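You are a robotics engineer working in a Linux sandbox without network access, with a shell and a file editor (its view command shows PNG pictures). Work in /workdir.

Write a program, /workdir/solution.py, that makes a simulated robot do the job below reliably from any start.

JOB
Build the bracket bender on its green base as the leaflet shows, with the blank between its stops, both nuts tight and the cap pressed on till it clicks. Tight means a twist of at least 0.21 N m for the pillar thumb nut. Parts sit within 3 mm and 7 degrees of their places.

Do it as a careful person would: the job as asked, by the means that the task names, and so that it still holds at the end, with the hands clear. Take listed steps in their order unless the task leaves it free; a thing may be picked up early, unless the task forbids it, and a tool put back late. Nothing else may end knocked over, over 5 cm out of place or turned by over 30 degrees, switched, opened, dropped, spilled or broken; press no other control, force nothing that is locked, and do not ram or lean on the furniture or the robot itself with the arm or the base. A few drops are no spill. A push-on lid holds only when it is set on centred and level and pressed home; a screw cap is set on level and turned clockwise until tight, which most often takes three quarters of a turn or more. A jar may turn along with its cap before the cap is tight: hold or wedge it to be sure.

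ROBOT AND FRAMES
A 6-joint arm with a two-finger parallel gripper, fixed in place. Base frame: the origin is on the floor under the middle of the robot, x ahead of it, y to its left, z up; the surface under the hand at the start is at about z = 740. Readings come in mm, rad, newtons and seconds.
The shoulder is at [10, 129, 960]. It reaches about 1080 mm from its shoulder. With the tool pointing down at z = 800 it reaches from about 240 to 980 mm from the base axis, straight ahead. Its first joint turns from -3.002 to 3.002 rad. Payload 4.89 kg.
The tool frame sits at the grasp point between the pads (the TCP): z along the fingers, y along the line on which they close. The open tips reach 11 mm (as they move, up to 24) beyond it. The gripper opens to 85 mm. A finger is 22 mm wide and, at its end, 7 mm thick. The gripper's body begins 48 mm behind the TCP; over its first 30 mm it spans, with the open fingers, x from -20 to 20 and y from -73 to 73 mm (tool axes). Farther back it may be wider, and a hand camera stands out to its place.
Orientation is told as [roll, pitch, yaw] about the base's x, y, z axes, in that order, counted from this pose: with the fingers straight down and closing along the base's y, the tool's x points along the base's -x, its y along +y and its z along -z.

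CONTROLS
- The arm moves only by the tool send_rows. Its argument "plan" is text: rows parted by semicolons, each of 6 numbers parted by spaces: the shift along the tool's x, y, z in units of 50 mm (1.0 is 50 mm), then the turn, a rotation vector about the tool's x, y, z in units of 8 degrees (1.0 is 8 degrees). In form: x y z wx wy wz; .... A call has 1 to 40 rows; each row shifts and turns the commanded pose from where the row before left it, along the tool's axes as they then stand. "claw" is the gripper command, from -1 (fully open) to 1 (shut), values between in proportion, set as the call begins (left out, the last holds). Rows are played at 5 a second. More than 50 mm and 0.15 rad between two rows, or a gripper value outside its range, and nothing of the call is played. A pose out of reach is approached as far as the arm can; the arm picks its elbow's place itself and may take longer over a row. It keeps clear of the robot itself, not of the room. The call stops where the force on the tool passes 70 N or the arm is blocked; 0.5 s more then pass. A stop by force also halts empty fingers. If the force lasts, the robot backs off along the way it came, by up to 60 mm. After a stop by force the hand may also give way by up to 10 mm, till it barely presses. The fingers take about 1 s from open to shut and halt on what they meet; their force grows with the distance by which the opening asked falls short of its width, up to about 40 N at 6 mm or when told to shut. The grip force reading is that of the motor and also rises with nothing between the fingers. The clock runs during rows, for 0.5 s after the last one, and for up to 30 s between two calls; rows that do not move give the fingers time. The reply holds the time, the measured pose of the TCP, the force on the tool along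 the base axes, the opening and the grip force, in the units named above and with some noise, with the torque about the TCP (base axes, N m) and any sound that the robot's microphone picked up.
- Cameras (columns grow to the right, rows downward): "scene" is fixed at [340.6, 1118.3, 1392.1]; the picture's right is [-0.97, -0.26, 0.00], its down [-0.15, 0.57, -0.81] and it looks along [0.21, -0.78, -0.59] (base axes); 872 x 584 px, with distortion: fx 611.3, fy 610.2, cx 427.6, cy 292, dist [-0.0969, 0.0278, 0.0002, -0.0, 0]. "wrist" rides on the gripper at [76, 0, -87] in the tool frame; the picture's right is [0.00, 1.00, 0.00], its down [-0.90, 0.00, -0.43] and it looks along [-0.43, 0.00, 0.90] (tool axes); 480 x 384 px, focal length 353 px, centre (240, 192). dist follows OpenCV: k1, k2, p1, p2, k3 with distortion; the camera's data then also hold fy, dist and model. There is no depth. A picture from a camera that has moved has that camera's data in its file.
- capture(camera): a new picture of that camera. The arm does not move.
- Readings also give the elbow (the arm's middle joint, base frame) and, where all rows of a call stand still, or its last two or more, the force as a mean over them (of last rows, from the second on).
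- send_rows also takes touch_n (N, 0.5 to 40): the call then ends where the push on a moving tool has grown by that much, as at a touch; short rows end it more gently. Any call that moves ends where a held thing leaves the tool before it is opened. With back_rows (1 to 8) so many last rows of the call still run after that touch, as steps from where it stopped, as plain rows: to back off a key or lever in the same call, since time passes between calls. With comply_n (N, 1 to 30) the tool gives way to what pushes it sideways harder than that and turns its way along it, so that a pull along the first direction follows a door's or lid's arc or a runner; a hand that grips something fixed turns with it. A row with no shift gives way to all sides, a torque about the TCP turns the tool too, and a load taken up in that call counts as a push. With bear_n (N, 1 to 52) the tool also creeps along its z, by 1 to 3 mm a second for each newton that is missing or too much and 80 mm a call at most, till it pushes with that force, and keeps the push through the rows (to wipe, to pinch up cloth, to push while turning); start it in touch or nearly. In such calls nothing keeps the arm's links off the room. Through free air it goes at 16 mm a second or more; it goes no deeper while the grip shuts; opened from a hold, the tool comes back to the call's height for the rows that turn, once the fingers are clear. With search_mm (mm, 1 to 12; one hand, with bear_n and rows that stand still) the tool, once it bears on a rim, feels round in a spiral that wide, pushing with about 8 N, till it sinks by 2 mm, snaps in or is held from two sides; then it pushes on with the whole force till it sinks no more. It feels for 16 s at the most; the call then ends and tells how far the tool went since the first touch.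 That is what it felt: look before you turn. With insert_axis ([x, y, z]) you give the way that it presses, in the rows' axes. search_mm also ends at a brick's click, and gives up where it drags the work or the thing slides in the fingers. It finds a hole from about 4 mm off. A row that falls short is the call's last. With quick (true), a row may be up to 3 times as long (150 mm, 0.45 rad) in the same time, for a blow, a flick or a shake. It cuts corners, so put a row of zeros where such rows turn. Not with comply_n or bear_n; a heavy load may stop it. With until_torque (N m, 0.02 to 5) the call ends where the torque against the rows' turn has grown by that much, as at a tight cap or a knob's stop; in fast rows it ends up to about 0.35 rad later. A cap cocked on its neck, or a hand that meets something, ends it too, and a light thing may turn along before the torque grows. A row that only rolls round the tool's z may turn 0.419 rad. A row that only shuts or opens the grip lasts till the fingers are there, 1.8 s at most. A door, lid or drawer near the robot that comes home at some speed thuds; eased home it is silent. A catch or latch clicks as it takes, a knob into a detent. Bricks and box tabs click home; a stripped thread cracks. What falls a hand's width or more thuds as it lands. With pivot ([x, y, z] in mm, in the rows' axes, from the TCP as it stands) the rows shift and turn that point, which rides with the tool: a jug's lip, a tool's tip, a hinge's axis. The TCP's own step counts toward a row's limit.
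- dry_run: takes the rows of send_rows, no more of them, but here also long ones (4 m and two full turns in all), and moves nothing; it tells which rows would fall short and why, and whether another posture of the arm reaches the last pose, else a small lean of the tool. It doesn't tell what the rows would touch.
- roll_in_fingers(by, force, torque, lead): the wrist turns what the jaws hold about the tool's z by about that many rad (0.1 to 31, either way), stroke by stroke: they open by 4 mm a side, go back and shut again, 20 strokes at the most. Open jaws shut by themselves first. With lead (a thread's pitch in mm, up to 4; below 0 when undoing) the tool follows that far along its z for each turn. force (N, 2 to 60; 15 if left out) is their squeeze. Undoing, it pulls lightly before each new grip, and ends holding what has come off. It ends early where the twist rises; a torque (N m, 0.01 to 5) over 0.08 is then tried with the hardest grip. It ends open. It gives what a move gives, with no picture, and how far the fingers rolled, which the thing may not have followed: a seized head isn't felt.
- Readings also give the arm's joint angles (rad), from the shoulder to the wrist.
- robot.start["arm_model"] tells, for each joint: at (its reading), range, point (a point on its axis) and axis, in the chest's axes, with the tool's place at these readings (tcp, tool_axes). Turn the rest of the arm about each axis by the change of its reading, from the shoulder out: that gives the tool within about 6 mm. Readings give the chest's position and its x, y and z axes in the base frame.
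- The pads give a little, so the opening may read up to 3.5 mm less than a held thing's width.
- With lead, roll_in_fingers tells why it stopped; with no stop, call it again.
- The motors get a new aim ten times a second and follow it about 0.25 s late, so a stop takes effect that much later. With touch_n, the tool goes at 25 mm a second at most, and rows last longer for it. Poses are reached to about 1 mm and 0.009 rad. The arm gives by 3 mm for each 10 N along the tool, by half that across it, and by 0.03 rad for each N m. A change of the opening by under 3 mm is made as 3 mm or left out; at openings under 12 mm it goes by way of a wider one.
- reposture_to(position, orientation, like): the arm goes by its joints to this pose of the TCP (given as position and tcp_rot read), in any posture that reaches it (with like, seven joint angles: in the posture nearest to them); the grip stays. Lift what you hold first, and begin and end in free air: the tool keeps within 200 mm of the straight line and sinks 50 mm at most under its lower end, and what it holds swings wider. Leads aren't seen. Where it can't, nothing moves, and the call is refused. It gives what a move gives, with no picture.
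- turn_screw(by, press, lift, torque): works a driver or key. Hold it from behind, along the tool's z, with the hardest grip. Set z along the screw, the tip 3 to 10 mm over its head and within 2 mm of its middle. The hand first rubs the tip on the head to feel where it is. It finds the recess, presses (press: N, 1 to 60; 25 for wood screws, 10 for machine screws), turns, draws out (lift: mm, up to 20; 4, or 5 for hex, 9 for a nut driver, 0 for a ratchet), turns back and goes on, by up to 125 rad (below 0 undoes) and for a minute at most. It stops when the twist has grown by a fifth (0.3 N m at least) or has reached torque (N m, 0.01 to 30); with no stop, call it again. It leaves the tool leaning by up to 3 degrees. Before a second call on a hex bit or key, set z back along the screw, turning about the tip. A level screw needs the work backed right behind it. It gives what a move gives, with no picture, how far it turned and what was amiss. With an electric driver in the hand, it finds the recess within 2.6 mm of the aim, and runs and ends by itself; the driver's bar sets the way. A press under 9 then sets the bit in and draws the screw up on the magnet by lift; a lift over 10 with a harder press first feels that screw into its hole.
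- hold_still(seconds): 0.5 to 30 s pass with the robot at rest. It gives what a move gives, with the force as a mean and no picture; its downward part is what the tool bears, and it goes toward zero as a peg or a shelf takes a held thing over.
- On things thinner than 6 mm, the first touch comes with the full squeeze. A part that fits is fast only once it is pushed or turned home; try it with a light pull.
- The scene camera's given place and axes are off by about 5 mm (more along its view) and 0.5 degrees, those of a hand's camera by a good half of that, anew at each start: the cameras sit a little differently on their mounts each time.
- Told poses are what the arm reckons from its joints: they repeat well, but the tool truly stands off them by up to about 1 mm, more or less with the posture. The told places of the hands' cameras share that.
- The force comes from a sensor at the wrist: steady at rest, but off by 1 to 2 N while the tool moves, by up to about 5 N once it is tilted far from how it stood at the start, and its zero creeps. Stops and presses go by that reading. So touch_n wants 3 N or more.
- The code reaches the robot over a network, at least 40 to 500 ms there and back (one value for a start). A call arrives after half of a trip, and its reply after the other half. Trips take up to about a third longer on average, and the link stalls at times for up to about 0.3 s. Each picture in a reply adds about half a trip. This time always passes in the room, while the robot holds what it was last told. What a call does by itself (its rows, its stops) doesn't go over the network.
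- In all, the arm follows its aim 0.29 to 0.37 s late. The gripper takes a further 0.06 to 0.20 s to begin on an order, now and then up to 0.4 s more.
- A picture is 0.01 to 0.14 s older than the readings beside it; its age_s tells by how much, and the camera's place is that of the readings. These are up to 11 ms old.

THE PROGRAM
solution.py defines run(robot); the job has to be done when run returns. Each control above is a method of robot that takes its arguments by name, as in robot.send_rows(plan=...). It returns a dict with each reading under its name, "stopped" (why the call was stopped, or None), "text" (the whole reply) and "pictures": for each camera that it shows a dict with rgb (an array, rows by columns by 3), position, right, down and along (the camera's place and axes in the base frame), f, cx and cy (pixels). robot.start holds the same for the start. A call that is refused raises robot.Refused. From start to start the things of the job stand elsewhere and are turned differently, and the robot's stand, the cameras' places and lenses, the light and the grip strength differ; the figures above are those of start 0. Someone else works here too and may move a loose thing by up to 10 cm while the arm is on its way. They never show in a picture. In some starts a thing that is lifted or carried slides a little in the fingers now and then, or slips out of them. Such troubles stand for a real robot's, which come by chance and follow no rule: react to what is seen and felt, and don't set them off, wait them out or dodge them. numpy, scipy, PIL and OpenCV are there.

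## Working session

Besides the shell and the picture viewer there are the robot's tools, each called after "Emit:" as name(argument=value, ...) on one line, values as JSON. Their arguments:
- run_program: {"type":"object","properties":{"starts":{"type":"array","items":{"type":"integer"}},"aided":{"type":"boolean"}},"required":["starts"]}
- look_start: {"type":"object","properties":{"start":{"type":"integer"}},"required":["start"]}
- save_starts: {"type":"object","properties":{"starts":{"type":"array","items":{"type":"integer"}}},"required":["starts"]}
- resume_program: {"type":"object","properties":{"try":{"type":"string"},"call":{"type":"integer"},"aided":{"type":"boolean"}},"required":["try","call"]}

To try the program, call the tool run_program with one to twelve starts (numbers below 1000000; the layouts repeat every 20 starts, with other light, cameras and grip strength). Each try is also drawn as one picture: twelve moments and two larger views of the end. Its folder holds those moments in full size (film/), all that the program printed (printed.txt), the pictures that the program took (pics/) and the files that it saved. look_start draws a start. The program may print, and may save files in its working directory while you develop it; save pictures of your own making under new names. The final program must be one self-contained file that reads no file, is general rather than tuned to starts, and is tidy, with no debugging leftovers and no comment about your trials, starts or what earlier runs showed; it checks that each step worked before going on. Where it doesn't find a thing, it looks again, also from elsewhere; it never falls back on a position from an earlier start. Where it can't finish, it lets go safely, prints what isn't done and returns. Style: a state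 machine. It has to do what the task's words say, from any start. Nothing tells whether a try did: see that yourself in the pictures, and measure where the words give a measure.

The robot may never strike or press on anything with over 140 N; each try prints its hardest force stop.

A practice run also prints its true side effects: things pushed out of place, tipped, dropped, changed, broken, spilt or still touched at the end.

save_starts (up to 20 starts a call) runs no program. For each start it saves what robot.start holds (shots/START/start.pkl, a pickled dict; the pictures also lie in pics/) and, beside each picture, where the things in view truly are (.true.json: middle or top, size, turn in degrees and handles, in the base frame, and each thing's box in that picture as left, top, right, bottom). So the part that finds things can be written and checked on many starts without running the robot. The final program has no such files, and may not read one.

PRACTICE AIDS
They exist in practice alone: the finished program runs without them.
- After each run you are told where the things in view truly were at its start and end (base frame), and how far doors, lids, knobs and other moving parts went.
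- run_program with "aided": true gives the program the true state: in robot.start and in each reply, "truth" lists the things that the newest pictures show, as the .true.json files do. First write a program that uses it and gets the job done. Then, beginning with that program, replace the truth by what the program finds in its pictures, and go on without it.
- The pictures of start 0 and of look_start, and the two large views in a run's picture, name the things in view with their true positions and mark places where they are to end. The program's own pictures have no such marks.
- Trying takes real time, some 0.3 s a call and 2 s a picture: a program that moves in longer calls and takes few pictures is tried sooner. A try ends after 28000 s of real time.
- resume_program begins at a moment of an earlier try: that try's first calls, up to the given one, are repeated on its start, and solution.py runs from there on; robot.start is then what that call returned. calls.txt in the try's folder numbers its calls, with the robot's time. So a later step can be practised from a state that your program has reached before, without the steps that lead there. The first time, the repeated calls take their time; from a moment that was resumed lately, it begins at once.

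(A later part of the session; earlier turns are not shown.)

```bash
cd /workdir; cat src/50_arm.py src/60_bench.py
```

```text
# ---------------------------------------------------------------- the arm

GIVE = 0.33  # how far the arm gives for each newton
BODY = 290.0  # the radius round the shoulder that the hand keeps out of


class Trouble(Exception):
    """A step that did not work."""


class Arm:
    """Moves the tool from pose to pose, and knows which poses it can take."""

    def __init__(self, robot):
        self.robot, self.reply = robot, robot.start
        self.shoulder = np.add(robot.start["chest position"], robot.start["arm_model"]["point"][0])
        self.offset = np.eye(4)  # from the told tool frame to the one between the pads
        self.bias = np.zeros(3)  # from the told places of the tool to those that the hand camera tells
        self.aim = self.pose  # where the rows so far have sent the tool
        self.heard = ""

    @property
    def pose(self):
        pose = shift(*self.reply["position"] + self.bias)
        pose[:3, :3] = Rotation.from_euler("xyz", self.reply["tcp_rot"]).as_matrix()
        return pose @ DOWN @ self.offset

    @property
    def width(self):
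        return self.reply["width"]

    def anchor(self, eye):
        """Goes on from where the hand camera's told place puts the tool."""
        self.bias = self.bias + eye - carry(self.pose @ inverse(self.offset), EYE)
        self.aim = self.pose

    def posture(self, pose):
        """For a pose of the tool: the arm's bearing, its stretch, the wrist's roll and the wrist's corners."""
        wrist = carry(pose, [0, 0, -242])
        x, y, _ = wrist - self.shoulder
        bearing = np.arctan2(y, x) - np.arcsin(min(1, 134 / np.hypot(x, y)))
        side = np.array([-np.sin(bearing), np.cos(bearing), 0])
        forward = unit(np.cross(pose[:3, 2], side))
        corners = np.array([wrist, wrist - 100 * forward, wrist - 100 * forward - 134 * side])
        roll = np.arctan2(forward @ pose[:3, 1], -forward @ pose[:3, 0])
        return bearing, np.linalg.norm(corners[2] - self.shoulder), roll, corners

    def reaches(self, pose):
        _, stretch, roll, corners = self.posture(pose)
        return 160 < stretch < 808 and abs(roll) < 2.85 and self.clears_body(corners[0], pose[:3, 3])

    def clears_body(self, *points):
        return all(np.hypot(*(point - self.shoulder)[:2]) > BODY for point in points)

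    def between(self, start, goal):
        """The poses on the way to a goal; the hand rolls the way that the wrist's range allows."""
        ends = []
        for pose in (start, goal):
            swing = unit(np.cross(pose[:3, 2], UP)) * lean(pose @ DOWN)
            yaw, bearing = heading(turn(*-swing) @ pose @ DOWN), self.posture(pose)[0]
            ends.append(np.r_[pose[:3, 3], swing, bearing + wrap(yaw - bearing)])
        change = ends[1] - ends[0]
        angle = np.linalg.norm(change[3:6]) + abs(change[6])
        count = int(max(np.linalg.norm(change[:3]) / 40, angle / 0.14)) + 1
        return [shift(*q[:3]) @ turn(*q[3:6]) @ turn(z=q[6]) @ DOWN for q in np.linspace(*ends, count + 1)[1:]]

    def rows(self, poses):
        told = [pose @ inverse(self.offset) for pose in [self.aim, *poses]]
        steps = [inverse(a) @ b for a, b in zip(told, told[1:])]
        return ";".join(" ".join(f"{v:.5f}" for v in [*step[:3, 3] / 50, *rotvec(step) / np.radians(8)])
                        for step in steps)

    def route(self, goals):
        poses = [self.aim]
        for goal in goals:
            poses += self.between(poses[-1], goal)
        return poses[1:]

    def can(self, *goals):
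        """Whether a dry run takes the tool down to each of these poses in turn."""
        poses = self.route([shift(z=up) @ goal for goal in goals for up in (120, 0, 120)])
        reply = self.robot.dry_run(plan=self.rows(poses[::-(1 + len(poses) // 40)][::-1]))
        log("  dry", reply["text"][:150]) if "would fall short" in reply else 0  # dev
        return "would fall short" not in reply

    def call(self, control, **arguments):
        """Calls a control; tells why it stopped, or None."""
        self.reply = getattr(self.robot, control)(**arguments)
        self.aim = self.pose
        self.heard += self.reply.get("heard") or ""
        log("  HEARD", self.reply["heard"], self.reply["stopped"]) if self.reply.get("heard") else 0  # dev
        return self.reply["stopped"]

    def play(self, poses, **options):
        """Sends the rows that lead through these poses; tells why the arm stopped early, or None."""
        for first in range(0, len(poses), 40):
            piece = poses[first:first + 40]
            if self.call("send_rows", plan=self.rows(piece), **options):
                break
            if self.miss(piece[-1]) < 12:
                self.aim = piece[-1]
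        return self.reply["stopped"]

    def miss(self, pose):
        """How far the tool is from a pose, its turn counted at the hand's length."""
        error = inverse(self.pose) @ pose
        return max(np.linalg.norm(error[:3, 3]), 150 * np.linalg.norm(rotvec(error)))

    def go(self, *goals, width=None, exact=True):
        """Moves through free air. An exact move ends with a step long enough for the motors to take up its aim."""
        poses = self.route(goals) + ([shift(z=5) @ goals[-1] @ turn(z=0.04)] + [goals[-1]] * 4 if exact else [])
        stopped = self.play(poses, **({} if width is None else claw(width)))
        if stopped or self.miss(goals[-1]) > 7:
            self.aim = self.pose
            if not stopped or "blocked" in stopped:
                passed = poses[:np.argmin([self.miss(pose) for pose in poses])]
                self.play(self.route(passed[:-4:-1] or [self.aim]))
            raise Trouble(f"the arm did not arrive ({(stopped or 'out of reach').split(';')[0]})")

    def creep(self, goal, force, step=1.2, way=UP):
        """Comes to a pose along an axis in short rows; tells whether a touch of this force ended the move."""
        length = way @ (self.aim - goal)[:3, 3]
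        rests = np.linspace(length, 0, 1 + max(1, int(abs(length) / step)))[1:]
        touched = bool(self.play([shift(*rest * way) @ goal for rest in rests], touch_n=force))
        on_line = shift(*way * (way @ (self.pose - goal)[:3, 3])) @ goal
        if touched and "changed" in self.reply["stopped"] and self.miss(on_line) < 7:
            self.aim = on_line
        return touched

    def bear(self, force, seconds=1, **options):
        """Pushes straight down with this force, then eases off where the tool got to."""
        stopped = self.call("send_rows", plan=self.rows([self.aim] * 5 * seconds), bear_n=force,
                            insert_axis=list(-self.aim[2, :3]), **options)
        log("  bear", self.reply["ft_force"], {k: v for k, v in self.reply.items() if k in ("heard", "stopped", "the tool went since the first touch")})  # dev
        here = self.pose
        if not stopped:
            self.aim = shift(*-GIVE * np.array(self.reply["ft_force"])) @ here
        self.play([here])

    def set_width(self, width):
        self.play([self.aim], **claw(width))


def claw(width):
    return {"claw": float(np.clip(1 - width / 42.5, -1, 1))}


# ---------------------------------------------------------------- the bench

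WRIST_ROOM = np.array([80, 80, 98])  # round each of the wrist's corners


@functools.cache
def hand_points(width):
    """Points on the hand in the tool frame, and the room that each of them is to be given."""
    points = np.vstack([carry(pose, FINGER.hull) for pose in finger_poses(width)] + [PALM.hull])
    back = tip_reach(width) - points[:, 2]
    cell = np.select([back < 25, back < 70], [2.5, 6.0], 11.0)[:, None]
    kept = np.unique(np.c_[np.round(points / cell), cell], axis=0, return_index=True)[1]
    return points[kept], np.clip(0.06 * (back[kept] - 15), 0, 8)


class Bench:
    """What stands on the table, as far as the cameras have shown it, and how the hand gets about in it."""

    def __init__(self, arm):
        self.arm, self.correction, self.table = arm, np.eye(4), TABLE_Z
        self.base, self.leaflet, self.boards, self.loose, self.built = None, None, [], [], []
        self.guessed = []  # the poses at which parts were accepted in doubt
        self.load = None  # the part in the hand, with its pose in the tool frame

    def things(self, *without):
        every = [self.base, self.leaflet, *self.boards, *self.loose, *self.built]
        return [thing for thing in every if thing is not None and thing not in without]

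    def homes(self, *boards):
        """The parts where the boards offer them."""
        return [kind.at(board.pose @ shift(*home)) for board in boards or self.boards for kind, *home in HOMES[board.kind]]

    def stack(self, *without):
        """The base and all that is built on it, as one thing."""
        return Thing(Stack([self.base, *(part for part in self.built if part not in without)]), self.base.pose)

    def move_base(self, pose):
        change = pose @ inverse(self.base.pose)
        for thing in [self.base, *self.built]:
            thing.pose = change @ thing.pose

    def carried(self):
        """The part in the hand, where it is now."""
        return self.load.at(self.arm.pose @ self.load.pose)

    def backward(self):
        """The level heading that leads from the robot's side of the base to the leaflet's."""
        x, y, _ = self.base.middle - self.arm.shoulder
        along = self.boards[0].middle - self.boards[1].middle
        return np.arctan2(y, x) + wrap(np.arctan2(along[0], -along[1]) - np.arctan2(y, x), np.pi)

    def allows(self, tool):
        """Whether the arm reaches this pose with its wrist clear of the things and of the room round them."""
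        if not self.arm.reaches(tool):
            return False
        points, corners = self.landmarks(), self.arm.posture(tool)[3]
        outline = cv2.convexHull(np.float32(np.vstack([self.arm.shoulder, points])[:, :2]))
        return (all(cv2.pointPolygonTest(outline, (x, y), True) > -150 for x, y, _ in corners)
                and self.clears_wrist(tool))

    def clears_wrist(self, tool):
        corners = self.arm.posture(tool)[3]
        gaps = np.linalg.norm(self.landmarks()[:, None] - corners, axis=2).min(0)
        return (corners[:, 2].min() > self.table + 130 and (gaps > WRIST_ROOM).all()
                and (self.leaflet is None or self.leaflet.distance(corners).min() > 80))

    def landmarks(self):
        """A few points on each thing."""
        return np.vstack([carry(thing.pose, thing.shape.points[::7]) for thing in self.things()])

    def room(self, tool, width, *without):
        """The least gap between the hand and the things, counted up to 10 mm."""
        points, wanted = hand_points(round(width))
        points = carry(tool, points)
        gap = min(10.0, (points[:, 2] - self.table - wanted).min())
        for thing in self.things(*without):
            if thing.near(tool[:3, 3], 230):
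                local = carry(inverse(thing.pose), points)
                close = ((local > thing.shape.low - 25) & (local < thing.shape.high + 25)).all(1)
                if close.any():
                    gap = min(gap, (thing.shape.distance(local[close]) - wanted[close]).min()
                              - (6 if thing.kind is LEAFLET else 0))
        return gap

    def stations(self, start, goal, width):
        """The two poses over a start and a goal between which the hand and its load pass over everything."""
        hanging = 30 if self.load is None else 30 + self.load.shape.size
        for height in self.table + 18 + PILLAR_TOP + 15 + hanging * (1 if self.load is None else 0.9) + np.arange(0, 260, 40):
            ends = [shift(z=max(0, height - pose[2, 3])) @ pose for pose in (start, goal)]
            if all(self.room(pose, width) > 4 and self.clears_wrist(pose) for pose in self.arm.between(*ends)):
                break
        return ends

    def travel(self, goal, width=None):
        """Takes the tool to a pose over the top of the things; the fingers take a new opening on the way."""
        start, end = self.stations(self.arm.aim, goal, max(self.arm.width, width or 0))
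        if width is not None and start[2, 3] > self.arm.aim[2, 3] + 5:
            self.arm.go(start, exact=False)
        self.arm.go(start, end, goal, width=width)

    def picture(self, camera="wrist"):
        picture = self.arm.robot.capture(camera=camera)["pictures"][camera]
        if camera == "wrist":
            self.arm.anchor(picture["position"])
        return View(picture, self.arm.pose, self.arm.width, self.correction if camera == "wrist" else np.eye(4))

    def look(self, point, distance, yaw=None, swing=(0, 0)):
        """A picture of a point from about this far; the hand leans or turns more where it has to."""
        outward = unit(np.append((point - self.arm.shoulder)[:2], 0))
        yaws = ([] if yaw is None else [yaw]) + [np.arctan2(outward[1], outward[0])]
        for further, extra, yaw in itertools.product((0, 40, 80, 140, 220), (0, 0.25, 0.5, 0.75, -0.3), yaws):
            tool = turn(*np.cross(outward, UP) * extra) @ turn(*swing) @ turn(z=yaw) @ DOWN
            tool = shift(*point - carry(tool, EYE + (distance + further) * GAZE)) @ tool
            if self.allows(tool) and self.room(tool, 85) > 9 and self.room(shift(z=-15) @ tool, 85) > 0:
                self.travel(tool, width=None if self.load else 85)
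                break
        else: log("  no place to look from", point)  # dev
        return self.picture()

    def look_round(self, point):
        """Close pictures of a point from two sides."""
        return [self.look(point, 185, self.backward() + side) for side in (-0.9, 0.9)]

    def seek_base(self):
        """Finds the base again, with all that is built on it."""
        view = self.look(self.base.middle, 400, self.backward())
        view.screens += [self.carried()] if self.load else []
        stack = self.stack()
        turns = [stack.at(shift(*-stack.middle[:2]) @ nudged(stack.pose, np.r_[0, 0, 0, 0, 0, yaw], stack.middle))
                 for yaw in spread(-0.6, 0.6, 0.05)]
        seeds = [stack, *itertools.islice(Relief([view], stack.middle, 260, 2.0).peaks(turns), 3)]
        best = max((fit(slide(seed, [view], (5, 5, 0, 0, 0, 0.04)), [view], slack=SLIDING) for seed in seeds),
                   key=lambda guess: support(guess, [view]))
        log("  seek base", support(best, [view]), dp(stack.pose, best.pose))  # dev
        keep("seek", view, self.things())  # dev
        if support(best, [view]) < 0.42:
            raise Trouble("the base is not in sight")
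        self.move_base(best.pose)

    def seek_board(self, board, kinds):
        """Finds a board, of one of these kinds, near where it is thought to be; tells whether it did."""
        view = self.look(board.pose[:3, 3], 440)
        seeds = patches(DIE_BOARD, [view], board.middle, 260, 1)
        score, seen = best_board(seeds[0], view, kinds) if seeds else (0, None)
        log("  board", ps(seen) if seen else None, score)  # dev
        if score > 0.5:
            board.shape, board.pose, board.kind = seen.shape, seen.pose, seen.kind
        return score > 0.5

    def may_rest(self, part, *without):
        """Whether a part could be there: on something, and neither in nor under anything."""
        near = [thing for thing in self.things(*without) if thing.near(part.middle, part.shape.size + 20)]
        under = part.hull - 3 * UP
        over = np.append(part.middle[:2], part.hull[:, 2].max()) + np.outer(np.arange(20), UP)
        _, along, before = carry(inverse(self.leaflet.pose), part.middle)
        return (self.arm.clears_body(part.middle) and (before > 0 or abs(along) > LEAFLET.shape.high[1] + 15)
                and part.sunk_in(near) < 0.12
                and all(thing.distance(over).min() > 0 for thing in near if thing in self.loose)
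                and (under[:, 2].min() < self.table or any(thing.distance(under).min() < 1 for thing in near)))

    def floors(self, centre, radius):
        """The heights of the level faces round a place on which a part may have come to rest."""
        tops = [self.table, self.table + BOARD_TOP] + [self.base.pose[2, 3]] * int(self.base.near(centre, radius))
        tops += [thing.pose[2, 3] + thing.kind.height for thing in self.things()
                 if thing.kind in (DIE, BLANK, PLATE) and thing.near(centre, radius)]
        return [top for k, top in enumerate(tops) if all(abs(top - other) > 2.5 for other in tops[:k])]

    def rivals(self, part):
        """The other ways in which a part might rest where it is seen."""
        kind, middle = part.kind, part.middle
        for slant, floor in itertools.product(kind.rests, self.floors(middle, 40)):
            if 0.1 < slant < 3 or not kind.period:
                rolls = np.arange(6 if kind.period else 1) * np.pi / 6
                for thing, yaw in itertools.product(laid(kind, slant, floor, rolls), (0, np.pi)[:1 + (0.1 < slant < 3)]):
                    rival = thing.at(shift(*middle[:2]) @ turn(z=heading(part.pose, 2) + yaw) @ thing.pose)
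                    if abs(rival.middle[2] - middle[2]) < 7 and self.may_rest(rival, part):
                        yield rival

    def accept(self, guesses, missing, views, least):
        """Takes the best of some (part, verdict) pairs for the missing kinds as loose parts."""
        for part, score in sorted(guesses, key=lambda guess: -guess[1]):
            wanted = least - (0.12 if part.shape.size > LARGE else 0)
            if (score > wanted and part.kind in missing and self.may_rest(part)
                    and verdict(part, views, self.things(), True) > wanted):
                if score < 0.7:
                    part = polish(part, [view for view in views if view.covers(part.middle, 0)], self.things())
                log("  found", ps(part), score)  # dev
                self.loose.append(part)
                missing.remove(part.kind)
                for view in views:
                    view.explain([part], self.things())

    def search(self, missing, expected, views, centre, radius, least):
        """Looks in these pictures for parts of the missing kinds, first where they are expected, then all round.

        Parts with a verdict over the least become loose parts. Returns the doubtful guesses, the best first.
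        """
        views = [view for view in views if view.covers(centre, radius)]
        for view in views:
            view.explain(self.things(), self.things())
        guesses = [settle(part, views, self.things(), True) for part in expected if part.kind in missing]
        self.accept(guesses, missing, views, least)
        floors = self.floors(centre, min(radius, 100))[:None if self.built or radius < 100 else 3]
        for step, rolls in ((1.0, 2), (1.7, 6)):
            relief = Relief(views, centre, radius, step)
            for kind, floor in itertools.product(dict.fromkeys(missing), floors):
                for slant in kind.rests if step == 1 or kind.shape.size > 15 else ():
                    peaks = relief.peaks(resting(kind, slant, floor, step, rolls))
                    likely = (part for part in peaks if self.may_rest(part) and has_colour(part, views))
                    guesses += [settle(part, views, self.things(), True) for part in itertools.islice(likely, 3)]
            self.accept(guesses, missing, views, least)
        log("  doubtful", [(round(float(s), 2), ps(g)) for g, s in sorted(guesses, key=lambda p: -p[1]) if g.kind in missing and self.may_rest(g)][:4]) if missing else 0  # dev
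        return [(part, score) for part, score in sorted(guesses, key=lambda guess: -guess[1])
                if score > 0.25 and verdict(part, views, self.things(), True) > 0.25]

    def scan(self, centre, needed, twist=0.0):
        """Takes pictures round a place to find the needed parts; returns the guesses that a closer look left in doubt."""
        yaw = self.backward() + twist
        frame = shift(*centre[:2], self.table + 10) @ turn(z=yaw)
        views = [self.look(carry(frame, [x, y, 0]), 290, yaw)
                 for x, y in ((-130, -75), (-40, -75), (50, -75), (50, 75), (-40, 75), (-130, 75))]
        expected = []
        for board in self.boards:
            if apart(board.pose, frame) < 150:
                level = board.at(shift(*board.pose[:2, 3], self.table) @ turn(z=heading(board.pose)))
                board.pose = fit(slide(level, views, (8, 8, 0, 0, 0, 0.03), self.loose), views, self.loose).pose
                log("  board", ps(board), support(board, views, self.loose))  # dev
                if support(board, views, self.loose) < 0.25 and self.seek_board(board, [board.kind]):
                    board.pose = fit(slide(board, views, (5, 5, 0, 0, 0, 0.02), self.loose), views, self.loose).pose
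                expected += self.homes(board)
        for part in list(self.loose):
            if apart(part.pose, frame) < 150 and settle(part, views, self.things(part))[1] < 0.3:
                log("  gone", ps(part))  # dev
                self.loose.remove(part)
        [keep("scan", v, self.things()) for v in views]  # dev
        missing = list((collections.Counter(needed) - collections.Counter(p.kind for p in self.loose)).elements())
        visited, doubtful = [], []
        for part, _ in self.search(missing, expected, views, frame[:3, 3], 240, 0.56):
            if (part.kind in missing and len(visited) < 2 + 2 * len(missing) and self.may_rest(part)
                    and all(apart(part.pose, pose) > 20 for pose in visited)):
                visited.append(part.pose)
                close = self.look_round(part.middle)
                log(" close look at", ps(part))  # dev
                [keep("close", v, self.things() + [part]) for v in close]  # dev
                doubtful += self.search(missing, [part], close, part.middle, 60, 0.5)
        return doubtful

    def venture(self, guesses):
        """Takes the best of some doubtful guesses as a loose part; one that was tried before counts less."""
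        rated = [(part, score - 0.05 * sum(apart(part.pose, pose) < 35 for pose in self.guessed))
                 for part, score in guesses if self.may_rest(part)]
        for part, score in sorted(rated, key=lambda guess: -guess[1])[:1]:
            if score > 0.3:
                log("  venture", ps(part), score)  # dev
                self.loose.append(part)
                self.guessed.append(part.pose)
```

```bash
cd /workdir; cat src/70_grips.py; sed -n 1,230p src/80_build.py
```

```text
# ---------------------------------------------------------------- grips

Step = collections.namedtuple("Step", "kind on x z entry")
"""A part's place: along the thing that locates it, and over the base's top; entry: the height at which it is guided."""

STEPS = [Step(kind, on, side * x, z, entry) for kind, on, x, z, entry in (
    (DOWEL, BASE, DOWEL_X, -12, 0), (DIE, BASE, 0, 0, 18), (STOP, DIE, STOP_X, 12, 24), (BLANK, DIE, 0, 24, 39),
    (SEAT, BASE, PILLAR_X, 0, 90), (SPRING, BASE, PILLAR_X, 4.9, 90), (PLATE, BASE, 0, 49.5, 90),
    (BUSH, BASE, PILLAR_X, 49.5, 90), (PUNCH, PLATE, 0, 28.5, 61.5), (WASHER, BASE, PILLAR_X, 70, 90),
    (NUT, BASE, PILLAR_X, 73.6, 90), (CAP, PUNCH, 0, 70.8, 82.5)) for side in (BOTH if x else [0])]

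Grip = collections.namedtuple("Grip", "tool width opening room")
GAP = 0.8  # the least room for a finger
MOST_LEAN = 1.1  # of the hand
TILTS = np.radians([0, 15, 25, 35, 45, 55])  # of the hand against a part's axis, to stand the part up
SWINGS = np.radians([0, -15, 15, -30, 30, 45])  # of the hand against the vertical, to lay a part down
EITHER_WAY_UP = (DOWEL, SEAT, SPRING, WASHER)


def spins(kind):
    return np.arange(0, 2 * np.pi - 0.01, kind.period or np.pi / 12)


def between_pads(frame, tool, width):
    """The heights on a part's axis that lie between the pads."""
    heights = np.arange(-40, 90, 0.25)
    x, _, z = carry(inverse(tool) @ frame, np.outer(heights, UP)).T
    return heights[(abs(x) < 11) & (z < tip_reach(width)) & (z > tip_reach(width) - 37)]


def holds(kind, frame, tool, width):
    """Whether enough of a part lies between the pads."""
    if abs(frame[:3, 2] @ tool[:3, 1]) > 0.9:
        return carry(inverse(tool) @ frame, [0, 0, 0])[2] < tip_reach(width) - 1
    low, high = max(kind.band[0], 0), kind.band[1]
    heights = between_pads(frame, tool, width)
    return 0.25 * ((heights >= low) & (heights <= high)).sum() >= min(4.5, 0.45 * (high - low))


def side_grips(part, tilt, aside=0.0):
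    """Tool poses that hold a part by its sides, at this angle to its axis; each with its frame, width and load's pose."""
    kind, floor = part.kind, part.hull[:, 2].min()
    ends = [np.eye(4)] + ([shift(z=kind.height) @ turn(y=np.pi)] if kind in EITHER_WAY_UP else [])
    for pose in (part.pose @ end for end in ends):
        lying = abs(pose[2, 2]) < 0.7
        if kind.period:
            sides = [(k * np.pi / 2, kind.widths[k % 2]) for k in range(4) if k % 2 < len(kind.widths)]
        else:
            sides = [(np.arctan2(pose[2, 1], pose[2, 0]) + spin, kind.widths[0]) for spin in spins(kind)]
        for (spin, width), offset in itertools.product(sides, kind.offsets):
            frame = pose @ turn(z=spin) @ shift(x=offset)
            tool = (frame @ shift(z=np.mean(kind.band)) @ turn(y=tilt) @ DOWN
                    @ shift(aside, 0, min(8, width / 2) - tip_reach(width)))
            if lean(tool @ DOWN) > MOST_LEAN or abs(tool[2, 1]) > 0.65:
                continue
            if lying:
                corners = carry(tool, [[x, y * (width / 2 + 10), tip_reach(width)] for x in (-11, 11) for y in BOTH])
                tool = shift(z=max(0, floor + GAP - corners[:, 2].min())) @ tool
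            heights = between_pads(frame, tool, width)
            for deeper in () if len(heights) == 0 else range(-6, 16, 3) if lying else [0]:
                start = (min if abs(tilt) > 2.2 else max)(kind.band[0], kind.band[1] - np.ptp(heights)) - deeper
                yield shift(*frame[:3, 2] * (start - heights[0])) @ tool, frame, width, pose if kind.period else frame


def end_grips(part):
    """Tool poses that hold a lying round part by its ends; each with its frame, width and load's pose."""
    kind, floor = part.kind, part.hull[:, 2].min()
    frame = part.pose @ turn(z=np.arctan2(part.pose[2, 1], part.pose[2, 0]))
    for side, aside, swing in itertools.product(BOTH, (0, -4, 4, -8, 8), (0, -0.2, 0.2, -0.4, 0.4)):
        tips = hand_down(*part.middle, heading(frame, 2) + side * np.pi / 2) @ turn(y=swing) @ shift(x=aside)
        height = max(floor + GAP + 11 * abs(np.sin(swing)), part.middle[2] - 8)
        yield shift(z=height - tips[2, 3]) @ tips @ shift(z=-tip_reach(kind.height)), frame, kind.height, frame


def skewed(part, yaw):
    """A lying part as the closing fingers may turn it, about its middle or one of its ends."""
    for share, side in itertools.product((0.5, 0.15, 0.85), BOTH):
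        pivot = carry(part.pose, [0, 0, share * part.kind.height])
        yield part.at(nudged(part.pose, np.r_[0, 0, 0, 0, 0, side * yaw], pivot))


class Planner:
    """Chooses how to take a part and how to put it down."""

    def __init__(self, bench):
        self.bench, self.arm = bench, bench.arm

    def merit(self, tool, room):
        return min(room, 4) - 0.4 * abs(self.arm.posture(tool)[2]) - 8 * abs(tool[2, 1])

    def grips(self, part, candidates):
        """Those of the candidate grips for which there is room, the best first; each with its load."""
        found = []
        for tool, frame, width, pose in candidates:
            if not holds(part.kind, frame, tool, width) or not self.bench.allows(tool):
                continue
            for opening in np.minimum(width + np.array([14, 9, 5]), 85):
                lifted = tool
                for _ in range(3):
                    room = min(self.bench.room(lifted, w, part) for w in (width, opening))
                    if room >= GAP - 0.05:
                        break
                    lifted = shift(z=GAP - room) @ lifted
                above = [lifted @ shift(z=-back) for back in (12, 30, 60)]
                margin = GAP if lean(tool @ DOWN) < 0.25 else 2.2
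                if (room >= GAP - 0.05 and holds(part.kind, frame, lifted, width) and self.bench.allows(above[-1])
                        and part.distance(carry(lifted, hand_points(round(opening))[0])).min() > 1.2
                        and all(self.bench.room(pose, opening, part) > margin for pose in [shift(z=2) @ lifted, *above])):
                    room = self.bench.room(above[0], opening, part) + min(room, 2)
                    overhang = np.linalg.norm((carry(lifted, [0, 0, tip_reach(width) - 4]) - part.middle)[:2])
                    merit = (self.merit(lifted, room) + 0.2 * (opening - width) - 0.5 * (lifted - tool)[2, 3]
                             - 0.15 * overhang)
                    found.append((merit, Grip(lifted, width, opening, room), part.at(inverse(lifted) @ pose)))
                    break
        return [pair[1:] for pair in sorted(found, key=lambda entry: -entry[0])]

    def landing(self, load, width, goals, spare=0.0):
        """The best tool pose that puts a load on one of the goals, and how far above that the hand has to stop."""
        found = []
        for goal in goals:
            tool = goal @ inverse(load.pose)
            if lean(tool @ DOWN) > MOST_LEAN or not self.bench.allows(tool) or not self.bench.allows(shift(z=110) @ tool):
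                continue
            short = 0.0
            while short <= spare:
                room = min(self.bench.room(shift(z=short) @ tool, w) for w in (width, width + 7))
                if room >= 0.45:
                    above = min(self.bench.room(shift(z=short + up) @ tool, width + 7) for up in (10, 25, 50, 100))
                    if above >= 0.45:
                        found.append((self.merit(tool, room + above) - short, tool, short))
                    break
                short += max(0.5, 0.5 - room)
        return max(found, key=lambda entry: entry[0])[1:] if found else None

    def places(self, step):
        """The poses in which a step's part is in its place."""
        base = self.bench.base.pose
        guide = next((thing.pose for thing in self.bench.built if thing.kind is step.on), base)
        x, y, _ = carry(inverse(base) @ guide, [step.x, 0, 0])
        place = base @ shift(x, y, step.z) @ turn(z=wrap(heading(guide) - heading(base), np.pi))
        return [place @ turn(z=spin) for spin in spins(step.kind)]

    def fitting(self, load, width, step):
        """The landing that puts a load in its place."""
        return self.landing(load, width, self.places(step), self.spare(step))

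    def spare(self, step):
        """How far over its place a part may be let go."""
        return min(step.entry - step.z - 5, 34)

    def parking(self, load, width, slant, spare=0.0):
        """The landing that puts a load on free table at this lean; the thin blank goes on its rails."""
        bench, kind = self.bench, load.kind
        if kind is BLANK:
            rails = [home.pose @ turn(z=spin) for home in bench.homes() if home.kind is kind for spin in spins(kind)]
            return self.landing(load, width, rails, spare)
        rests = []
        for rest in laid(kind, slant, bench.table, np.arange(4) * np.pi / 2):
            tool = rest.pose @ inverse(load.pose)
            lowest = carry(tool, hand_points(round(width))[0])[:, 2].min()
            if lean(tool @ DOWN) <= MOST_LEAN and lowest + spare > bench.table + 0.4:
                rests.append(rest.pose)
        for spot in self.free_spots(kind) if rests else ():
            outward = np.arctan2(*(spot - self.arm.shoulder)[1::-1])
            yaws = [-2, -1.57, -1.15, 1.15, 1.57, 2] if np.sin(slant) > 0.5 else np.arange(12) * np.pi / 6
            goals = [shift(*spot[:2]) @ turn(z=outward + yaw) @ rest for yaw in yaws for rest in rests]
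            landing = self.landing(load, width, goals, spare)
            if landing:
                return landing

    def free_spots(self, kind):
        """Places before the base with room for a part, the freest first."""
        bench, size = self.bench, kind.shape.size
        frame = shift(*bench.base.middle[:2], bench.table + 5) @ turn(z=bench.backward())
        spots = carry(frame, [[-x, y, 0] for x in (200, 240, 165) for y in (0, -60, 60, -120, 120)])
        spots = spots[np.linalg.norm((spots - self.arm.shoulder)[:, :2], axis=1) > BODY + 55]
        free = np.min([thing.distance(spots) for thing in bench.things()], 0).clip(0, 70 + size)
        return [spots[k] for k in np.argsort(-free, kind="stable")[:5] if free[k] > size + 8]

    def options(self, part):
        """The ways to deal with a part, the best first: a lean at which to park it, or None, and the grips for that."""
        yield None, side_grips(part, 0)
        slant = min(lean(part.pose), np.pi - lean(part.pose) if part.kind in EITHER_WAY_UP else np.pi)
        for aside, tilt in itertools.product((0, -7, 7), sorted(TILTS, key=lambda tilt: abs(tilt - slant / 2))):
            yield 0.0, itertools.chain(*(side_grips(part, side * tilt, aside) for side in (BOTH if tilt else [0])))
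        for rest in (rest for rest in part.kind.rests if 1 < rest < 2):
            for tilt in rest + SWINGS:
                yield rest, itertools.chain(*(side_grips(part, side * tilt) for side in BOTH))
            if not part.kind.period and abs(slant - np.pi / 2) < 0.1:
                yield rest, end_grips(part)
                yield rest, itertools.chain(*map(end_grips, skewed(part, 0.3)))
                for yaw in (0.3, 0.6):
                    yield rest, itertools.chain(*(side_grips(askew, side * rest)
                                                  for askew in skewed(part, yaw) for side in BOTH))
        if slant > 3:
            yield np.pi, side_grips(part, np.pi)

    def plan(self, part, step):
        """A grip and its load, and the lean at which the part is to be parked first, or None if it needn't be."""
        for slant, candidates in self.options(part):
            for grip, load in self.grips(part, candidates)[:12]:
                if slant is None:
                    landing = self.fitting(load, grip.width, step)
                else:
                    landing = self.parking(load, grip.width, slant, 0.5 if slant else 0)
                if landing and self.arm.can(grip.tool, landing[0]):
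                    log("  plan", ps(part), "slant", slant, "open", grip.opening, "room", grip.room, "lean", np.degrees(lean(grip.tool @ DOWN)), np.degrees(lean(landing[0] @ DOWN)), "short", landing[1], "load", load.pose[:3, 3])  # dev
                    return grip, load, slant

# ---------------------------------------------------------------- the job

TWIST, PITCH = 0.3, 1.25  # of the thumb nuts
TRIES = 14  # the troubles and detours that one step may take
DISTURBS = {DIE: DOWEL, BLANK: STOP, SEAT: BLANK, SPRING: BLANK, BUSH: PLATE}  # what a mishap with a part may move
PLAY = {PLATE: 1.9, BLANK: 2.5}  # how far the parts that nothing centres may lie off their places
STAND = {NUT: 11, CAP: 8.5}  # how high over their places these come to rest by themselves


def clicked(sounds):
    return "click" in sounds or "snap" in sounds


class Builder:
    """The state machine. Each state does one thing, checks it and returns the next state."""

    def __init__(self, robot):
        self.robot, self.arm = robot, Arm(robot)
        self.bench = Bench(self.arm)
        self.planner = Planner(self.bench)
        self.todo, self.troubles, self.hunts, self.redone = list(STEPS), 0, 0, 0
        self.part = self.grip = self.load = self.slant = self.landing = None
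        self.ready, self.studied, self.taken, self.suspect = False, {}, False, None

    @property
    def step(self):
        return self.todo[0]

    def run(self, state):
        while state:
            log("%s t=%.0f cpu=%.0f call=%d" % (state.__name__.upper(), self.arm.reply["time_s"], time.process_time(), LOG["calls"]), *([self.step.kind.name, self.step.x] if self.todo else []))  # dev
            snapshot(self, state)  # dev
            try:
                state = state()
            except (Trouble, self.robot.Refused) as trouble:
                print(f"{state.__name__}: {trouble}"[:110])
                log("TROUBLE", trouble)  # dev
                self.troubles += 1
                after = {self.set_aside: self.withdraw, self.withdraw: None}
                state = after.get(state, self.recover if self.troubles < TRIES else self.give_up)
            except Exception as e:  # dev
                log(traceback.format_exc())  # dev
                print("CRASH", repr(e)[:80])  # dev
                return  # dev

    # Getting to know the bench

    def find_base(self):
        bench = self.bench
        if self.troubles:
            self.arm.go(turn(z=0.4 * (-1) ** self.troubles) @ hand_down(420, 0, TABLE_Z + 420))
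        views = [bench.picture("scene"), bench.picture()]
        seeds = patches(BASE, views, (500, 150), 750, 1)
        bench.boards = patches(DIE_BOARD, views, seeds[0].middle, 520, 2) if seeds else []
        if len(bench.boards) < 2:
            raise Trouble("the base and the two boards are not in sight")
        bench.base = seeds[0]
        view = bench.look(bench.base.pose[:3, 3], 440)
        for seed in patches(BASE, [view], bench.base.middle, 250, 1):
            bench.base = fit(slide(seed, [view], (16, 16, 0, 0, 0, 0.08)), [view], slack=(20, 20, 5, 0.02, 0.02, 0.5))
        if support(bench.base, [view]) < 0.4:
            raise Trouble("the green patch is not the base")
        return self.find_boards

    def find_boards(self):
        kinds = [DIE_BOARD, PUNCH_BOARD]
        for board in self.bench.boards:
            if not self.bench.seek_board(board, kinds):
                raise Trouble("a patch of wood is not one of the boards")
            kinds.remove(board.kind)
        return self.find_leaflet

    def find_leaflet(self):
        bench, back = self.bench, self.bench.backward()
        ahead = np.array([np.cos(back), np.sin(back), 0])
        bench.leaflet = next(laid(LEAFLET, LEAFLET.rests[0], bench.table + 2, [0]))
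        upright = bench.leaflet.pose
        bench.leaflet.pose = shift(*bench.base.middle[:2] + 220 * ahead[:2]) @ turn(z=back) @ upright
        view = bench.look(bench.leaflet.middle, 480, back, 0.25 * np.cross(ahead, UP)[:2])
        view.explain(bench.things(bench.leaflet), [])
        choices = [LEAFLET.at(turn(z=back + yaw) @ upright) for yaw in spread(-0.3, 0.3, 0.03)]
        for seed in itertools.islice(Relief([view], bench.leaflet.middle, 400, 3.5).peaks(choices), 1):
            leaflet = fit(slide(seed, [view], (10, 10, 0, 0, 0, 0.04)), [view])
            log("  leaflet", ps(leaflet), support(leaflet, [view]), apart(leaflet.pose, bench.leaflet.pose))  # dev
            if support(leaflet, [view]) > 0.3 and apart(leaflet.pose, bench.leaflet.pose) < 120:
                bench.leaflet = leaflet
        return self.adjust_camera

    def adjust_camera(self):
        bench, back = self.bench, self.bench.backward()
        ahead, left = turn(z=back)[:2, :2].T
        views = [bench.look(bench.base.pose[:3, 3], distance, back + yaw, swing) for distance, yaw, swing in (
            (240, 0, (0, 0)), (240, 1.4, (0, 0)), (240, -1.4, (0, 0)), (240, 0, 0.4 * ahead), (240, 0, -0.4 * ahead),
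            (240, 0, 0.35 * left), (340, 0, (0, 0)))]
        found = calibrate(views, bench.base)
        offset = found and pads_offset(views)
        if offset is None:
            raise Trouble("the base and the fingers are not clear in the pictures")
        bench.correction, bench.base = found
        self.arm.offset, self.arm.aim = self.arm.offset @ offset, self.arm.aim @ offset
        bench.table = bench.base.pose[2, 3] + BASE.shape.low[2]
        log("  base", ps(bench.base), bench.table)  # dev
        return self.find_parts

    def find_parts(self):
        for board in self.bench.boards:
            self.bench.scan(board.middle, [home[0] for home in HOMES[board.kind]])
        self.ready, self.troubles = True, 0
        return self.choose

    def hunt(self):
        """Looks for parts whose places are not known: where one was last, then all over the bench."""
        bench = self.bench
        home = next(board for board in bench.boards if any(entry[0] is self.step.kind for entry in HOMES[board.kind]))
        front = bench.base.middle - 220 * turn(z=bench.backward())[:3, 0]
        places = [home.middle, bench.base.middle, front, *(board.middle for board in bench.boards if board is not home)]
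        places = ([] if self.part is None else [self.part.middle]) + places
        rounds, number = divmod(self.hunts, len(places))
        if rounds > 1:
            return self.give_up
        self.hunts += 1
        doubtful = bench.scan(places[number], [step.kind for step in self.todo], twist=0.8 * rounds)
        if all(part.kind is not self.step.kind for part in bench.loose):
            bench.venture([guess for guess in doubtful if guess[0].kind is self.step.kind])
        return self.choose

    # One part

    def choose(self):
        """Picks the part for the next step, and a grip on it."""
        if not self.todo or self.troubles >= TRIES:
            return self.give_up if self.todo else self.finish
        parts = [part for part in self.bench.loose if part.kind is self.step.kind]
        if not parts or self.hunts < 2 and len(parts) < sum(step.kind is self.step.kind for step in self.todo):
            return self.hunt
        if self.suspect and not any(self.bench.base.near(part.middle, 5) for part in self.bench.loose):
            return self.audit
        for self.part in sorted(parts, key=lambda part: (round(lean(part.pose)), apart(part.pose, self.bench.base.pose))):
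            if self.part not in self.studied and (self.troubles or lean(self.part.pose) > 0.02):
                return self.study
            plan = self.planner.plan(self.part, self.step)
            if plan:
                self.grip, self.load, self.slant = plan
                return self.aim
        self.bench.loose.remove(self.part)
        raise Trouble(f"there is no room to grip the {self.part.kind.name}")

    def study(self):
        """Takes a close look at a part that may lie or lean."""
        bench, part = self.bench, self.part
        views, others = bench.look_round(part.middle), bench.things(part)
        guesses = [settle(guess, views, others) for guess in (part, *bench.rivals(part))]
        for g, s in guesses: log("   rival", ps(g), s)  # dev
        seen = polish(max(guesses, key=lambda guess: guess[1])[0], views, others)
        self.studied[part] = verdict(seen, views, others)
        log("  study", ps(seen), self.studied[part])  # dev
        [keep("study", v, others + [seen]) for v in views]  # dev
        if self.studied[part] < 0.3:
            bench.loose.remove(part)
            raise Trouble(f"the {part.kind.name} is not where it was")
        part.pose = seen.pose
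        return self.choose

    def aim(self):
        """Looks at the part from just over its grip, and moves the grip to where the part really is."""
        bench, part, grip = self.bench, self.part, self.grip
        bench.travel(grip.tool @ shift(z=-60), width=min(85, grip.opening + 30))
        view, others = bench.picture(), bench.things(part)
        seen = fit(part, [view], others, slack=(5, 5, 0.05, 0.001, 0.001, 0.2), reaches=(6, 4, 2.5, 1.5, 1.2))
        score = verdict(seen, [view], others)
        log("  aim", ps(seen), score, dp(part.pose, seen.pose))  # dev
        keep("aim", view, others + [seen])  # dev
        if score < min(0.35, 0.65 * self.studied.get(part, 1)):
            bench.loose.remove(part)
            raise Trouble(f"the {part.kind.name} is not where it was")
        change = seen.pose @ inverse(part.pose)
        self.grip, part.pose = grip._replace(tool=change @ grip.tool), seen.pose
        return self.take

    def take(self):
        arm, bench, part, (tool, width, opening, _) = self.arm, self.bench, self.part, self.grip
        arm.go(tool @ shift(z=-min(55, 8 + 2 * part.shape.size)), width=opening)
        bench.loose.remove(part)
        growth = tip_reach(width) - tip_reach(opening)
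        scant = part.hull[:, 2].max() - carry(tool, [0, 0, tip_reach(width)])[2] < 2
        if arm.creep(tool @ shift(z=(growth + 3) * scant), 6, 2.5, tool[:3, 2]):
            log("  floor", dp(tool, arm.pose))  # dev
            if (inverse(tool) @ arm.pose)[2, 3] < -2.5:
                raise Trouble(f"the fingers met something beside the {part.kind.name}")
            arm.play([arm.aim @ shift(z=-growth - 3.4), arm.aim @ shift(z=-growth - 0.4)])
        elif scant:
            arm.play([tool])
        log("  at", dp(tool, arm.pose), arm.width)  # dev
        x, _, z = (inverse(arm.pose) @ tool)[:3, 3]
        arm.set_width(0)
        log("  shut", arm.width, arm.reply["grip_force"], arm.reply["ft_force"])  # dev
        if not self.well_gripped():
            raise Trouble(f"the fingers did not shut on the {part.kind.name}")
        bench.load, self.taken = self.load.at(shift(x, 0, z) @ self.load.pose), True
        if arm.creep(shift(z=21) @ arm.aim, 25, 3):
            raise Trouble(f"the {part.kind.name} does not come up")
        log("  lifted", arm.width, arm.reply["ft_force"], arm.reply["ft_torque"])  # dev
        return self.bring if self.slant is None else self.park

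    def holding(self):
        return self.bench.load is not None and self.arm.width > 1

    def well_gripped(self):
        squash = 8 if self.step.kind in (SPRING, CAP) else 4
        return -squash < self.arm.width - self.grip.width < 1.5

    def see_load(self, view):
        """Checks in a picture that the part is in the hand, and how it has sunk or swung there; returns the swing."""
        bench, held, axes = self.bench, self.bench.carried(), view.tool[:3, :3]
        if not self.holding():
            raise Trouble(f"the {held.kind.name} has left the fingers")
        large, lower = held.shape.size > LARGE, held.at(shift(z=-5) @ held.pose)
        sunk = slide(lower, [view], (0, 0, 6, 0, 0, 0))
        swung = slide(lower, [view], (0, 0, 6, 0, 0.15 if large else 0.35, 0), axes=axes)
        tried = [(fit(guess, [view], slack=(x, 0.1, z, 0.002, swing, 0.002), reaches=(3, 2, 1.5, 1.2), axes=axes), doubt)
                 for guess, x, z, swing, doubt in ((held, 0.3, 0.02, 0.002, 0), (sunk, 0.05, 2, 0.002, 0.08),
                                                   (swung, 0.5 if large else 0.05, 2, 0.1, 0.16))]
        best = max(tried, key=lambda pair: support(pair[0], [view]) - pair[1] / (4 if large else 1))[0]
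        for t, _ in tried: log("  load", "*" if t is best else " ", support(t, [view]), (t.middle - held.middle) @ axes, np.degrees(rotvec(inverse(view.tool) @ t.pose @ inverse(held.pose) @ view.tool)), self.arm.width)  # dev
        keep("load", view, bench.things() + [held])  # dev
        bench.load = held.at(inverse(view.tool) @ best.pose)
        return np.linalg.norm(rotvec(best.pose @ inverse(held.pose)))

    def see_base(self, views, part):
```

```bash
cd /workdir; sed -n 230,520p src/80_build.py
```

```text
    def see_base(self, views, part):
        """Fits the base with all that is built on it, then the part that guides the present one, to close pictures."""
        bench = self.bench
        stack, others = bench.stack(part), bench.things(bench.base, *bench.built) + [part]
        slack = (0.7, 0.7, 0.05, 0.0003, 0.0003, 0.004)
        near, far = (fit(guess, views, others, slack, (2.5, 2, 1.5, 1.2))
                     for guess in (stack, slide(stack, views, (8, 8, 0, 0, 0, 0.05), others)))
        score, seen = max((support(near, views, others), near), (support(far, views, others) - 0.15, far),
                          key=lambda pair: pair[0])
        log("  stack", support(near, views, others), dp(stack.pose, near.pose), "far", support(far, views, others), dp(stack.pose, far.pose))  # dev
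        if score < 0.4:
            raise Trouble("the base is not where it was")
        bench.move_base(seen.pose)
        for guide in (thing for thing in bench.built if thing.kind is self.step.on and thing is not part):
            others = bench.things(guide) + [part]
            seen = fit(guide, views, others, slack)
            log("  guide", guide.kind.name, support(seen, views, others), dp(guide.pose, seen.pose))  # dev
            if support(seen, views, others) > 0.12:
                guide.pose = seen.pose

    def put_down(self):
        """Sets the part down on free table, at the planned lean or else as it can be done, and lets go of it."""
        arm, bench, width = self.arm, self.bench, max(self.arm.width, self.grip.width)
        for looked in (False, True):
            ways = [(slant, 3) for slant in (self.slant or 0.0, *bench.load.kind.rests)]
            ways.append((lean(DOWN @ bench.load.pose), 30))
            landing = next(filter(None, (self.planner.parking(bench.load, width, *way) for way in ways)), None)
            if landing is None:
                raise Trouble("there is no free table")
            (tool, short), rest = landing, bench.load.at(landing[0] @ bench.load.pose)
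            above = shift(z=short + 20) @ tool
            bench.travel(above) if arm.miss(above) > 40 else arm.go(above)
            if not looked:
                self.see_load(bench.picture())
        touched = arm.creep(shift(z=short - 5) @ tool, 3, 0.8)
        log("  parked", touched, ps(rest), short, (arm.pose - tool)[:3, 3], arm.reply["ft_force"])  # dev
        arm.set_width(min(85, width + 14))
        self.part, bench.load, self.taken = rest, None, False
        bench.loose.append(rest)
        arm.go(arm.aim @ shift(z=-50), exact=False)

    def park(self):
        """Puts the part where it can be gripped better."""
        self.put_down()
        self.troubles += 1
        return self.choose

    def bring(self):
        """Takes the part over its place and looks at both."""
        bench, step = self.bench, self.step
        landing = self.planner.fitting(bench.load, self.grip.width, step)
        if landing is None:
            return self.park
        tool, short = landing
        bench.travel(shift(z=step.entry - step.z + 15) @ tool)
        view = bench.picture()
        if self.see_load(view) > 0.08 or not self.well_gripped():
            return self.park
        self.see_base([view], bench.carried())
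        place = min(self.planner.places(step), key=lambda pose: abs(pose - tool @ bench.load.pose)[:3, :3].sum())
        landing = self.planner.landing(bench.load, self.grip.width, [place], self.planner.spare(step))
        if landing is None:
            raise Trouble(f"the {step.kind.name} has slid too far in the fingers")
        self.part, self.landing = bench.load.at(place), landing
        return self.insert

    def insert(self):
        """Lowers the part into its place, and feels for the way where it sticks."""
        arm, kind, (tool, short) = self.arm, self.step.kind, self.landing
        depth, rest = self.step.entry - self.step.z, STAND.get(kind, short + 2.5)
        arm.heard = ""
        arm.go(shift(z=depth + 13) @ tool)
        touched = arm.creep(shift(z=depth + 3) @ tool, 6, 2.5)
        log("  start", touched, dp(arm.aim, arm.pose))  # dev
        if not touched:
            arm.aim = arm.pose
            touched = arm.creep(shift(z=short or -2.5) @ tool, 8)
        log("  bottom", touched, (arm.pose - tool)[:3, 3], short, arm.reply["ft_force"])  # dev
        if touched and self.holding() and (arm.pose - tool)[2, 3] > (depth - 3 if kind in PLAY else rest):
            arm.bear(11, search_mm=4)
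            log("  SEARCH", (arm.pose - tool)[:3, 3])  # dev
        highest = depth - 3 if kind in (SEAT, SPRING, WASHER) else min(depth - 3, rest + 3.5)
        if not self.holding() or (arm.pose - tool)[2, 3] > highest:
            raise Trouble(f"the {kind.name} does not go in")
        if kind is NUT and not touched:
            raise Trouble("the nut has missed its thread")
        return self.screw if kind is NUT else self.release

    def screw(self):
        """Runs the nut down its thread till the twist rises."""
        arm, rolled = self.arm, 0.0
        self.bench.load = None
        while rolled < 70:
            stopped = arm.call("roll_in_fingers", by=20, force=15, torque=TWIST, lead=PITCH)
            rolled += max(arm.reply["fingers rolled"], 1)
            log("  roll", arm.pose[:3, 3], arm.width, rolled, stopped, arm.reply["strokes"])  # dev
            if stopped and "twist" in stopped:
                return self.try_nut
            if stopped:
                break
        raise Trouble("the nut does not run tight")

    def try_nut(self):
        """Measures the twist that the nut holds against a slow turn."""
        arm = self.arm
        arm.set_width(0)
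        start, before = arm.aim, arm.reply["ft_torque"][2]
        stopped = arm.play([start @ turn(z=0.012 * k) for k in range(1, 41)], until_torque=0.25)
        log("  try", stopped, arm.width, before, arm.reply["ft_torque"], dp(start, arm.pose))  # dev
        arm.set_width(self.grip.width + 10)
        if not stopped:
            return self.screw
        arm.go(shift(z=45) @ arm.aim, exact=False)
        return self.check

    def press(self):
        """Pushes the cap home with the shut finger tips."""
        arm = self.arm
        top = carry(self.planner.places(self.step)[0], [0, 0, CAP.height + tip_reach(0)])
        top = hand_down(*top, heading(arm.aim @ DOWN))
        arm.go(shift(z=25) @ top, width=0)
        touched = arm.creep(shift(z=-3) @ top, 6)
        log("  cap top", touched, (arm.pose - top)[:3, 3])  # dev
        for force in (15, 25, 35):
            if touched and not clicked(arm.heard):
                arm.bear(force, 2)
                log("  cap pressed", force, arm.heard, (arm.pose - top)[:3, 3])  # dev
        arm.go(shift(z=30) @ top, exact=False)
        if not clicked(arm.heard):
            raise Trouble("the cap did not click")
        return self.check

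    def release(self):
        self.arm.set_width(self.grip.width + 7)
        self.bench.load = None
        self.arm.go(self.arm.aim @ shift(z=-45), exact=False)
        return self.press if self.step.kind is CAP else self.check

    def judge(self, step, views):
        """A step's part as the pictures show it, in its place or stuck near it, and whether it is in its place."""
        others, kind = self.bench.things(), step.kind
        place = kind.at(self.planner.places(step)[0])
        play = 1.0 if kind in PLAY else 0.3

        def fitted(guess, rise, tilt):
            guess = fit(guess, views, others, slack=(play, play, rise, tilt, tilt, 0.02))
            return verdict(guess, views, others), guess

        low, level = fitted(place, 0.3, 0.002)
        if kind in PLAY:
            score, slid = fitted(slide(place, views, (5, 5, 0, 0, 0, 0.05), others), 0.3, 0.002)
            low, level = (score, slid) if score > low + 0.08 else (low, level)
        above = slide(place.at(shift(z=22) @ place.pose), views, (0, 0, 22, 0, 0, 0), others)
        high, raised = max((fitted(guess, 3, 0.05) for guess in (level, above)), key=lambda pair: pair[0])
        off = np.linalg.norm((level.hull - place.hull)[:, :2], axis=1).max()
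        log("  check", kind.name, low, dp(place.pose, level.pose), "off", off, "raised", high, dp(place.pose, raised.pose), (raised.hull - place.hull)[:, 2].max())  # dev
        [keep("check", v, others + [level]) for v in views]  # dev
        if high > max(0.4, low + 0.06) and (raised.hull - place.hull)[:, 2].max() > 3.8:
            return raised, False
        if low < 0.35:
            return None, False
        return level.at(shift(z=(place.middle - level.middle)[2]) @ level.pose), off < PLAY.get(kind, np.inf)

    def check(self):
        """Looks whether the part sits in its place, and from two sides if the first picture leaves a doubt."""
        arm, bench = self.arm, self.bench
        tool, width = shift(z=15) @ arm.aim, min(85, self.grip.width + 40)
        arm.go(tool, width=width if bench.room(tool, width) > 3 else None)
        views = [bench.picture()]
        self.see_base(views, self.part)
        part, seated = self.judge(self.step, views)
        if not seated:
            views = bench.look_round(self.part.middle)
            self.see_base(views, self.part)
            part, seated = self.judge(self.step, views)
        if not seated:
            raise Trouble(f"the {self.step.kind.name} is not in its place")
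        return self.tick_off(part)

    def tick_off(self, part):
        self.bench.built.insert(STEPS.index(self.todo.pop(0)), part)
        self.part, self.taken, self.troubles, self.hunts = None, False, 0, 0
        self.suspect = BLANK if self.suspect is BLANK else None
        return self.choose

    # Trouble and the end

    def recover(self):
        """Gets the hand clear after a step that did not work; a part that it still holds gets another try."""
        arm, bench = self.arm, self.bench
        self.studied = {}
        if not self.ready:
            return self.find_base
        if self.taken and self.redone < 4:
            self.suspect = DISTURBS.get(self.step.kind)
        if self.holding() and not arm.creep(shift(z=self.clearance()) @ arm.aim, 20, 4) and self.holding():
            if self.slant is None and self.troubles % 2 and bench.load.shape.size < LARGE:
                bench.seek_base()
                return self.bring
            self.put_down()
            return self.review
        if bench.load is not None:
            self.part, bench.load = bench.carried(), None
        self.clear_hand()
        self.hunts = 0
        return self.review if self.taken else self.choose

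    def clearance(self):
        """How far the hand has to rise for a part in it to come off the pillars."""
        return max(5, self.bench.base.hull[:, 2].max() + 10 - self.bench.carried().hull[:, 2].min())

    def clear_hand(self):
        arm = self.arm
        if arm.width > 1 and arm.reply["grip_force"] > 5:
            arm.set_width(min(85, arm.width + 7))
        arm.go(arm.aim @ shift(z=-np.clip(self.bench.table + 200 - arm.aim[2, 3], 5, 45)), exact=False)

    def review(self):
        """Looks whether the base has been moved, and whether a part that was let go is in its place after all."""
        bench, step = self.bench, self.step
        bench.seek_base()
        part, seated = self.judge(step, bench.look_round(step.kind.at(self.planner.places(step)[0]).middle))
        if part is not None and step.kind in (NUT, CAP) and (inverse(bench.base.pose) @ part.pose)[2, 3] < step.z + 10:
            self.part = part
            return self.press if step.kind is CAP else self.regrip
        if seated:
            return self.tick_off(part)
        if part is not None:
            bench.loose.append(part)
        self.taken = False
        return self.choose

    def audit(self):
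        """Looks whether the parts that a mishap may have moved are in their places; else their steps are done again."""
        bench, kind, self.suspect = self.bench, self.suspect, None
        for step, part in list(zip((step for step in STEPS if step not in self.todo), bench.built)):
            if step.kind is kind:
                views, number = bench.look_round(part.middle), bench.built.index(part)
                self.see_base(views, part)
                bench.built.remove(part)
                seen, seated = self.judge(step, views)
                if seated:
                    bench.built.insert(number, seen)
                else:
                    print(f"audit: the {kind.name} is no longer in its place")
                    self.redone += 1
                    self.todo = sorted([step, *self.todo], key=STEPS.index)
                    bench.loose += [seen] if seen else []
        return self.choose

    def regrip(self):
        """Sets the open fingers round a nut that is on its thread."""
        for self.grip, _ in self.planner.grips(self.part, side_grips(self.part, 0))[:1]:
            self.bench.travel(shift(z=35) @ self.grip.tool, width=self.grip.opening)
            if not self.arm.creep(self.grip.tool, 6, 2.5):
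                return self.screw
        raise Trouble("the fingers do not get round the nut")

    def give_up(self):
        print("Not done:", ", ".join(step.kind.name for step in self.todo))
        return self.set_aside if self.holding() else self.withdraw

    def set_aside(self):
        self.arm.creep(shift(z=self.clearance()) @ self.arm.aim, 20, 4)
        self.put_down()
        return self.withdraw

    def withdraw(self):
        self.clear_hand()

    def finish(self):
        self.arm.go(shift(z=80) @ self.arm.aim, exact=False)
        print("The bender is built: both nuts are tight and the cap has clicked.")


def run(robot):
    resumed = restore(robot)  # dev
    if resumed: return resumed[0].run(resumed[1])  # dev
    builder = Builder(robot)
    builder.run(builder.find_base)
```

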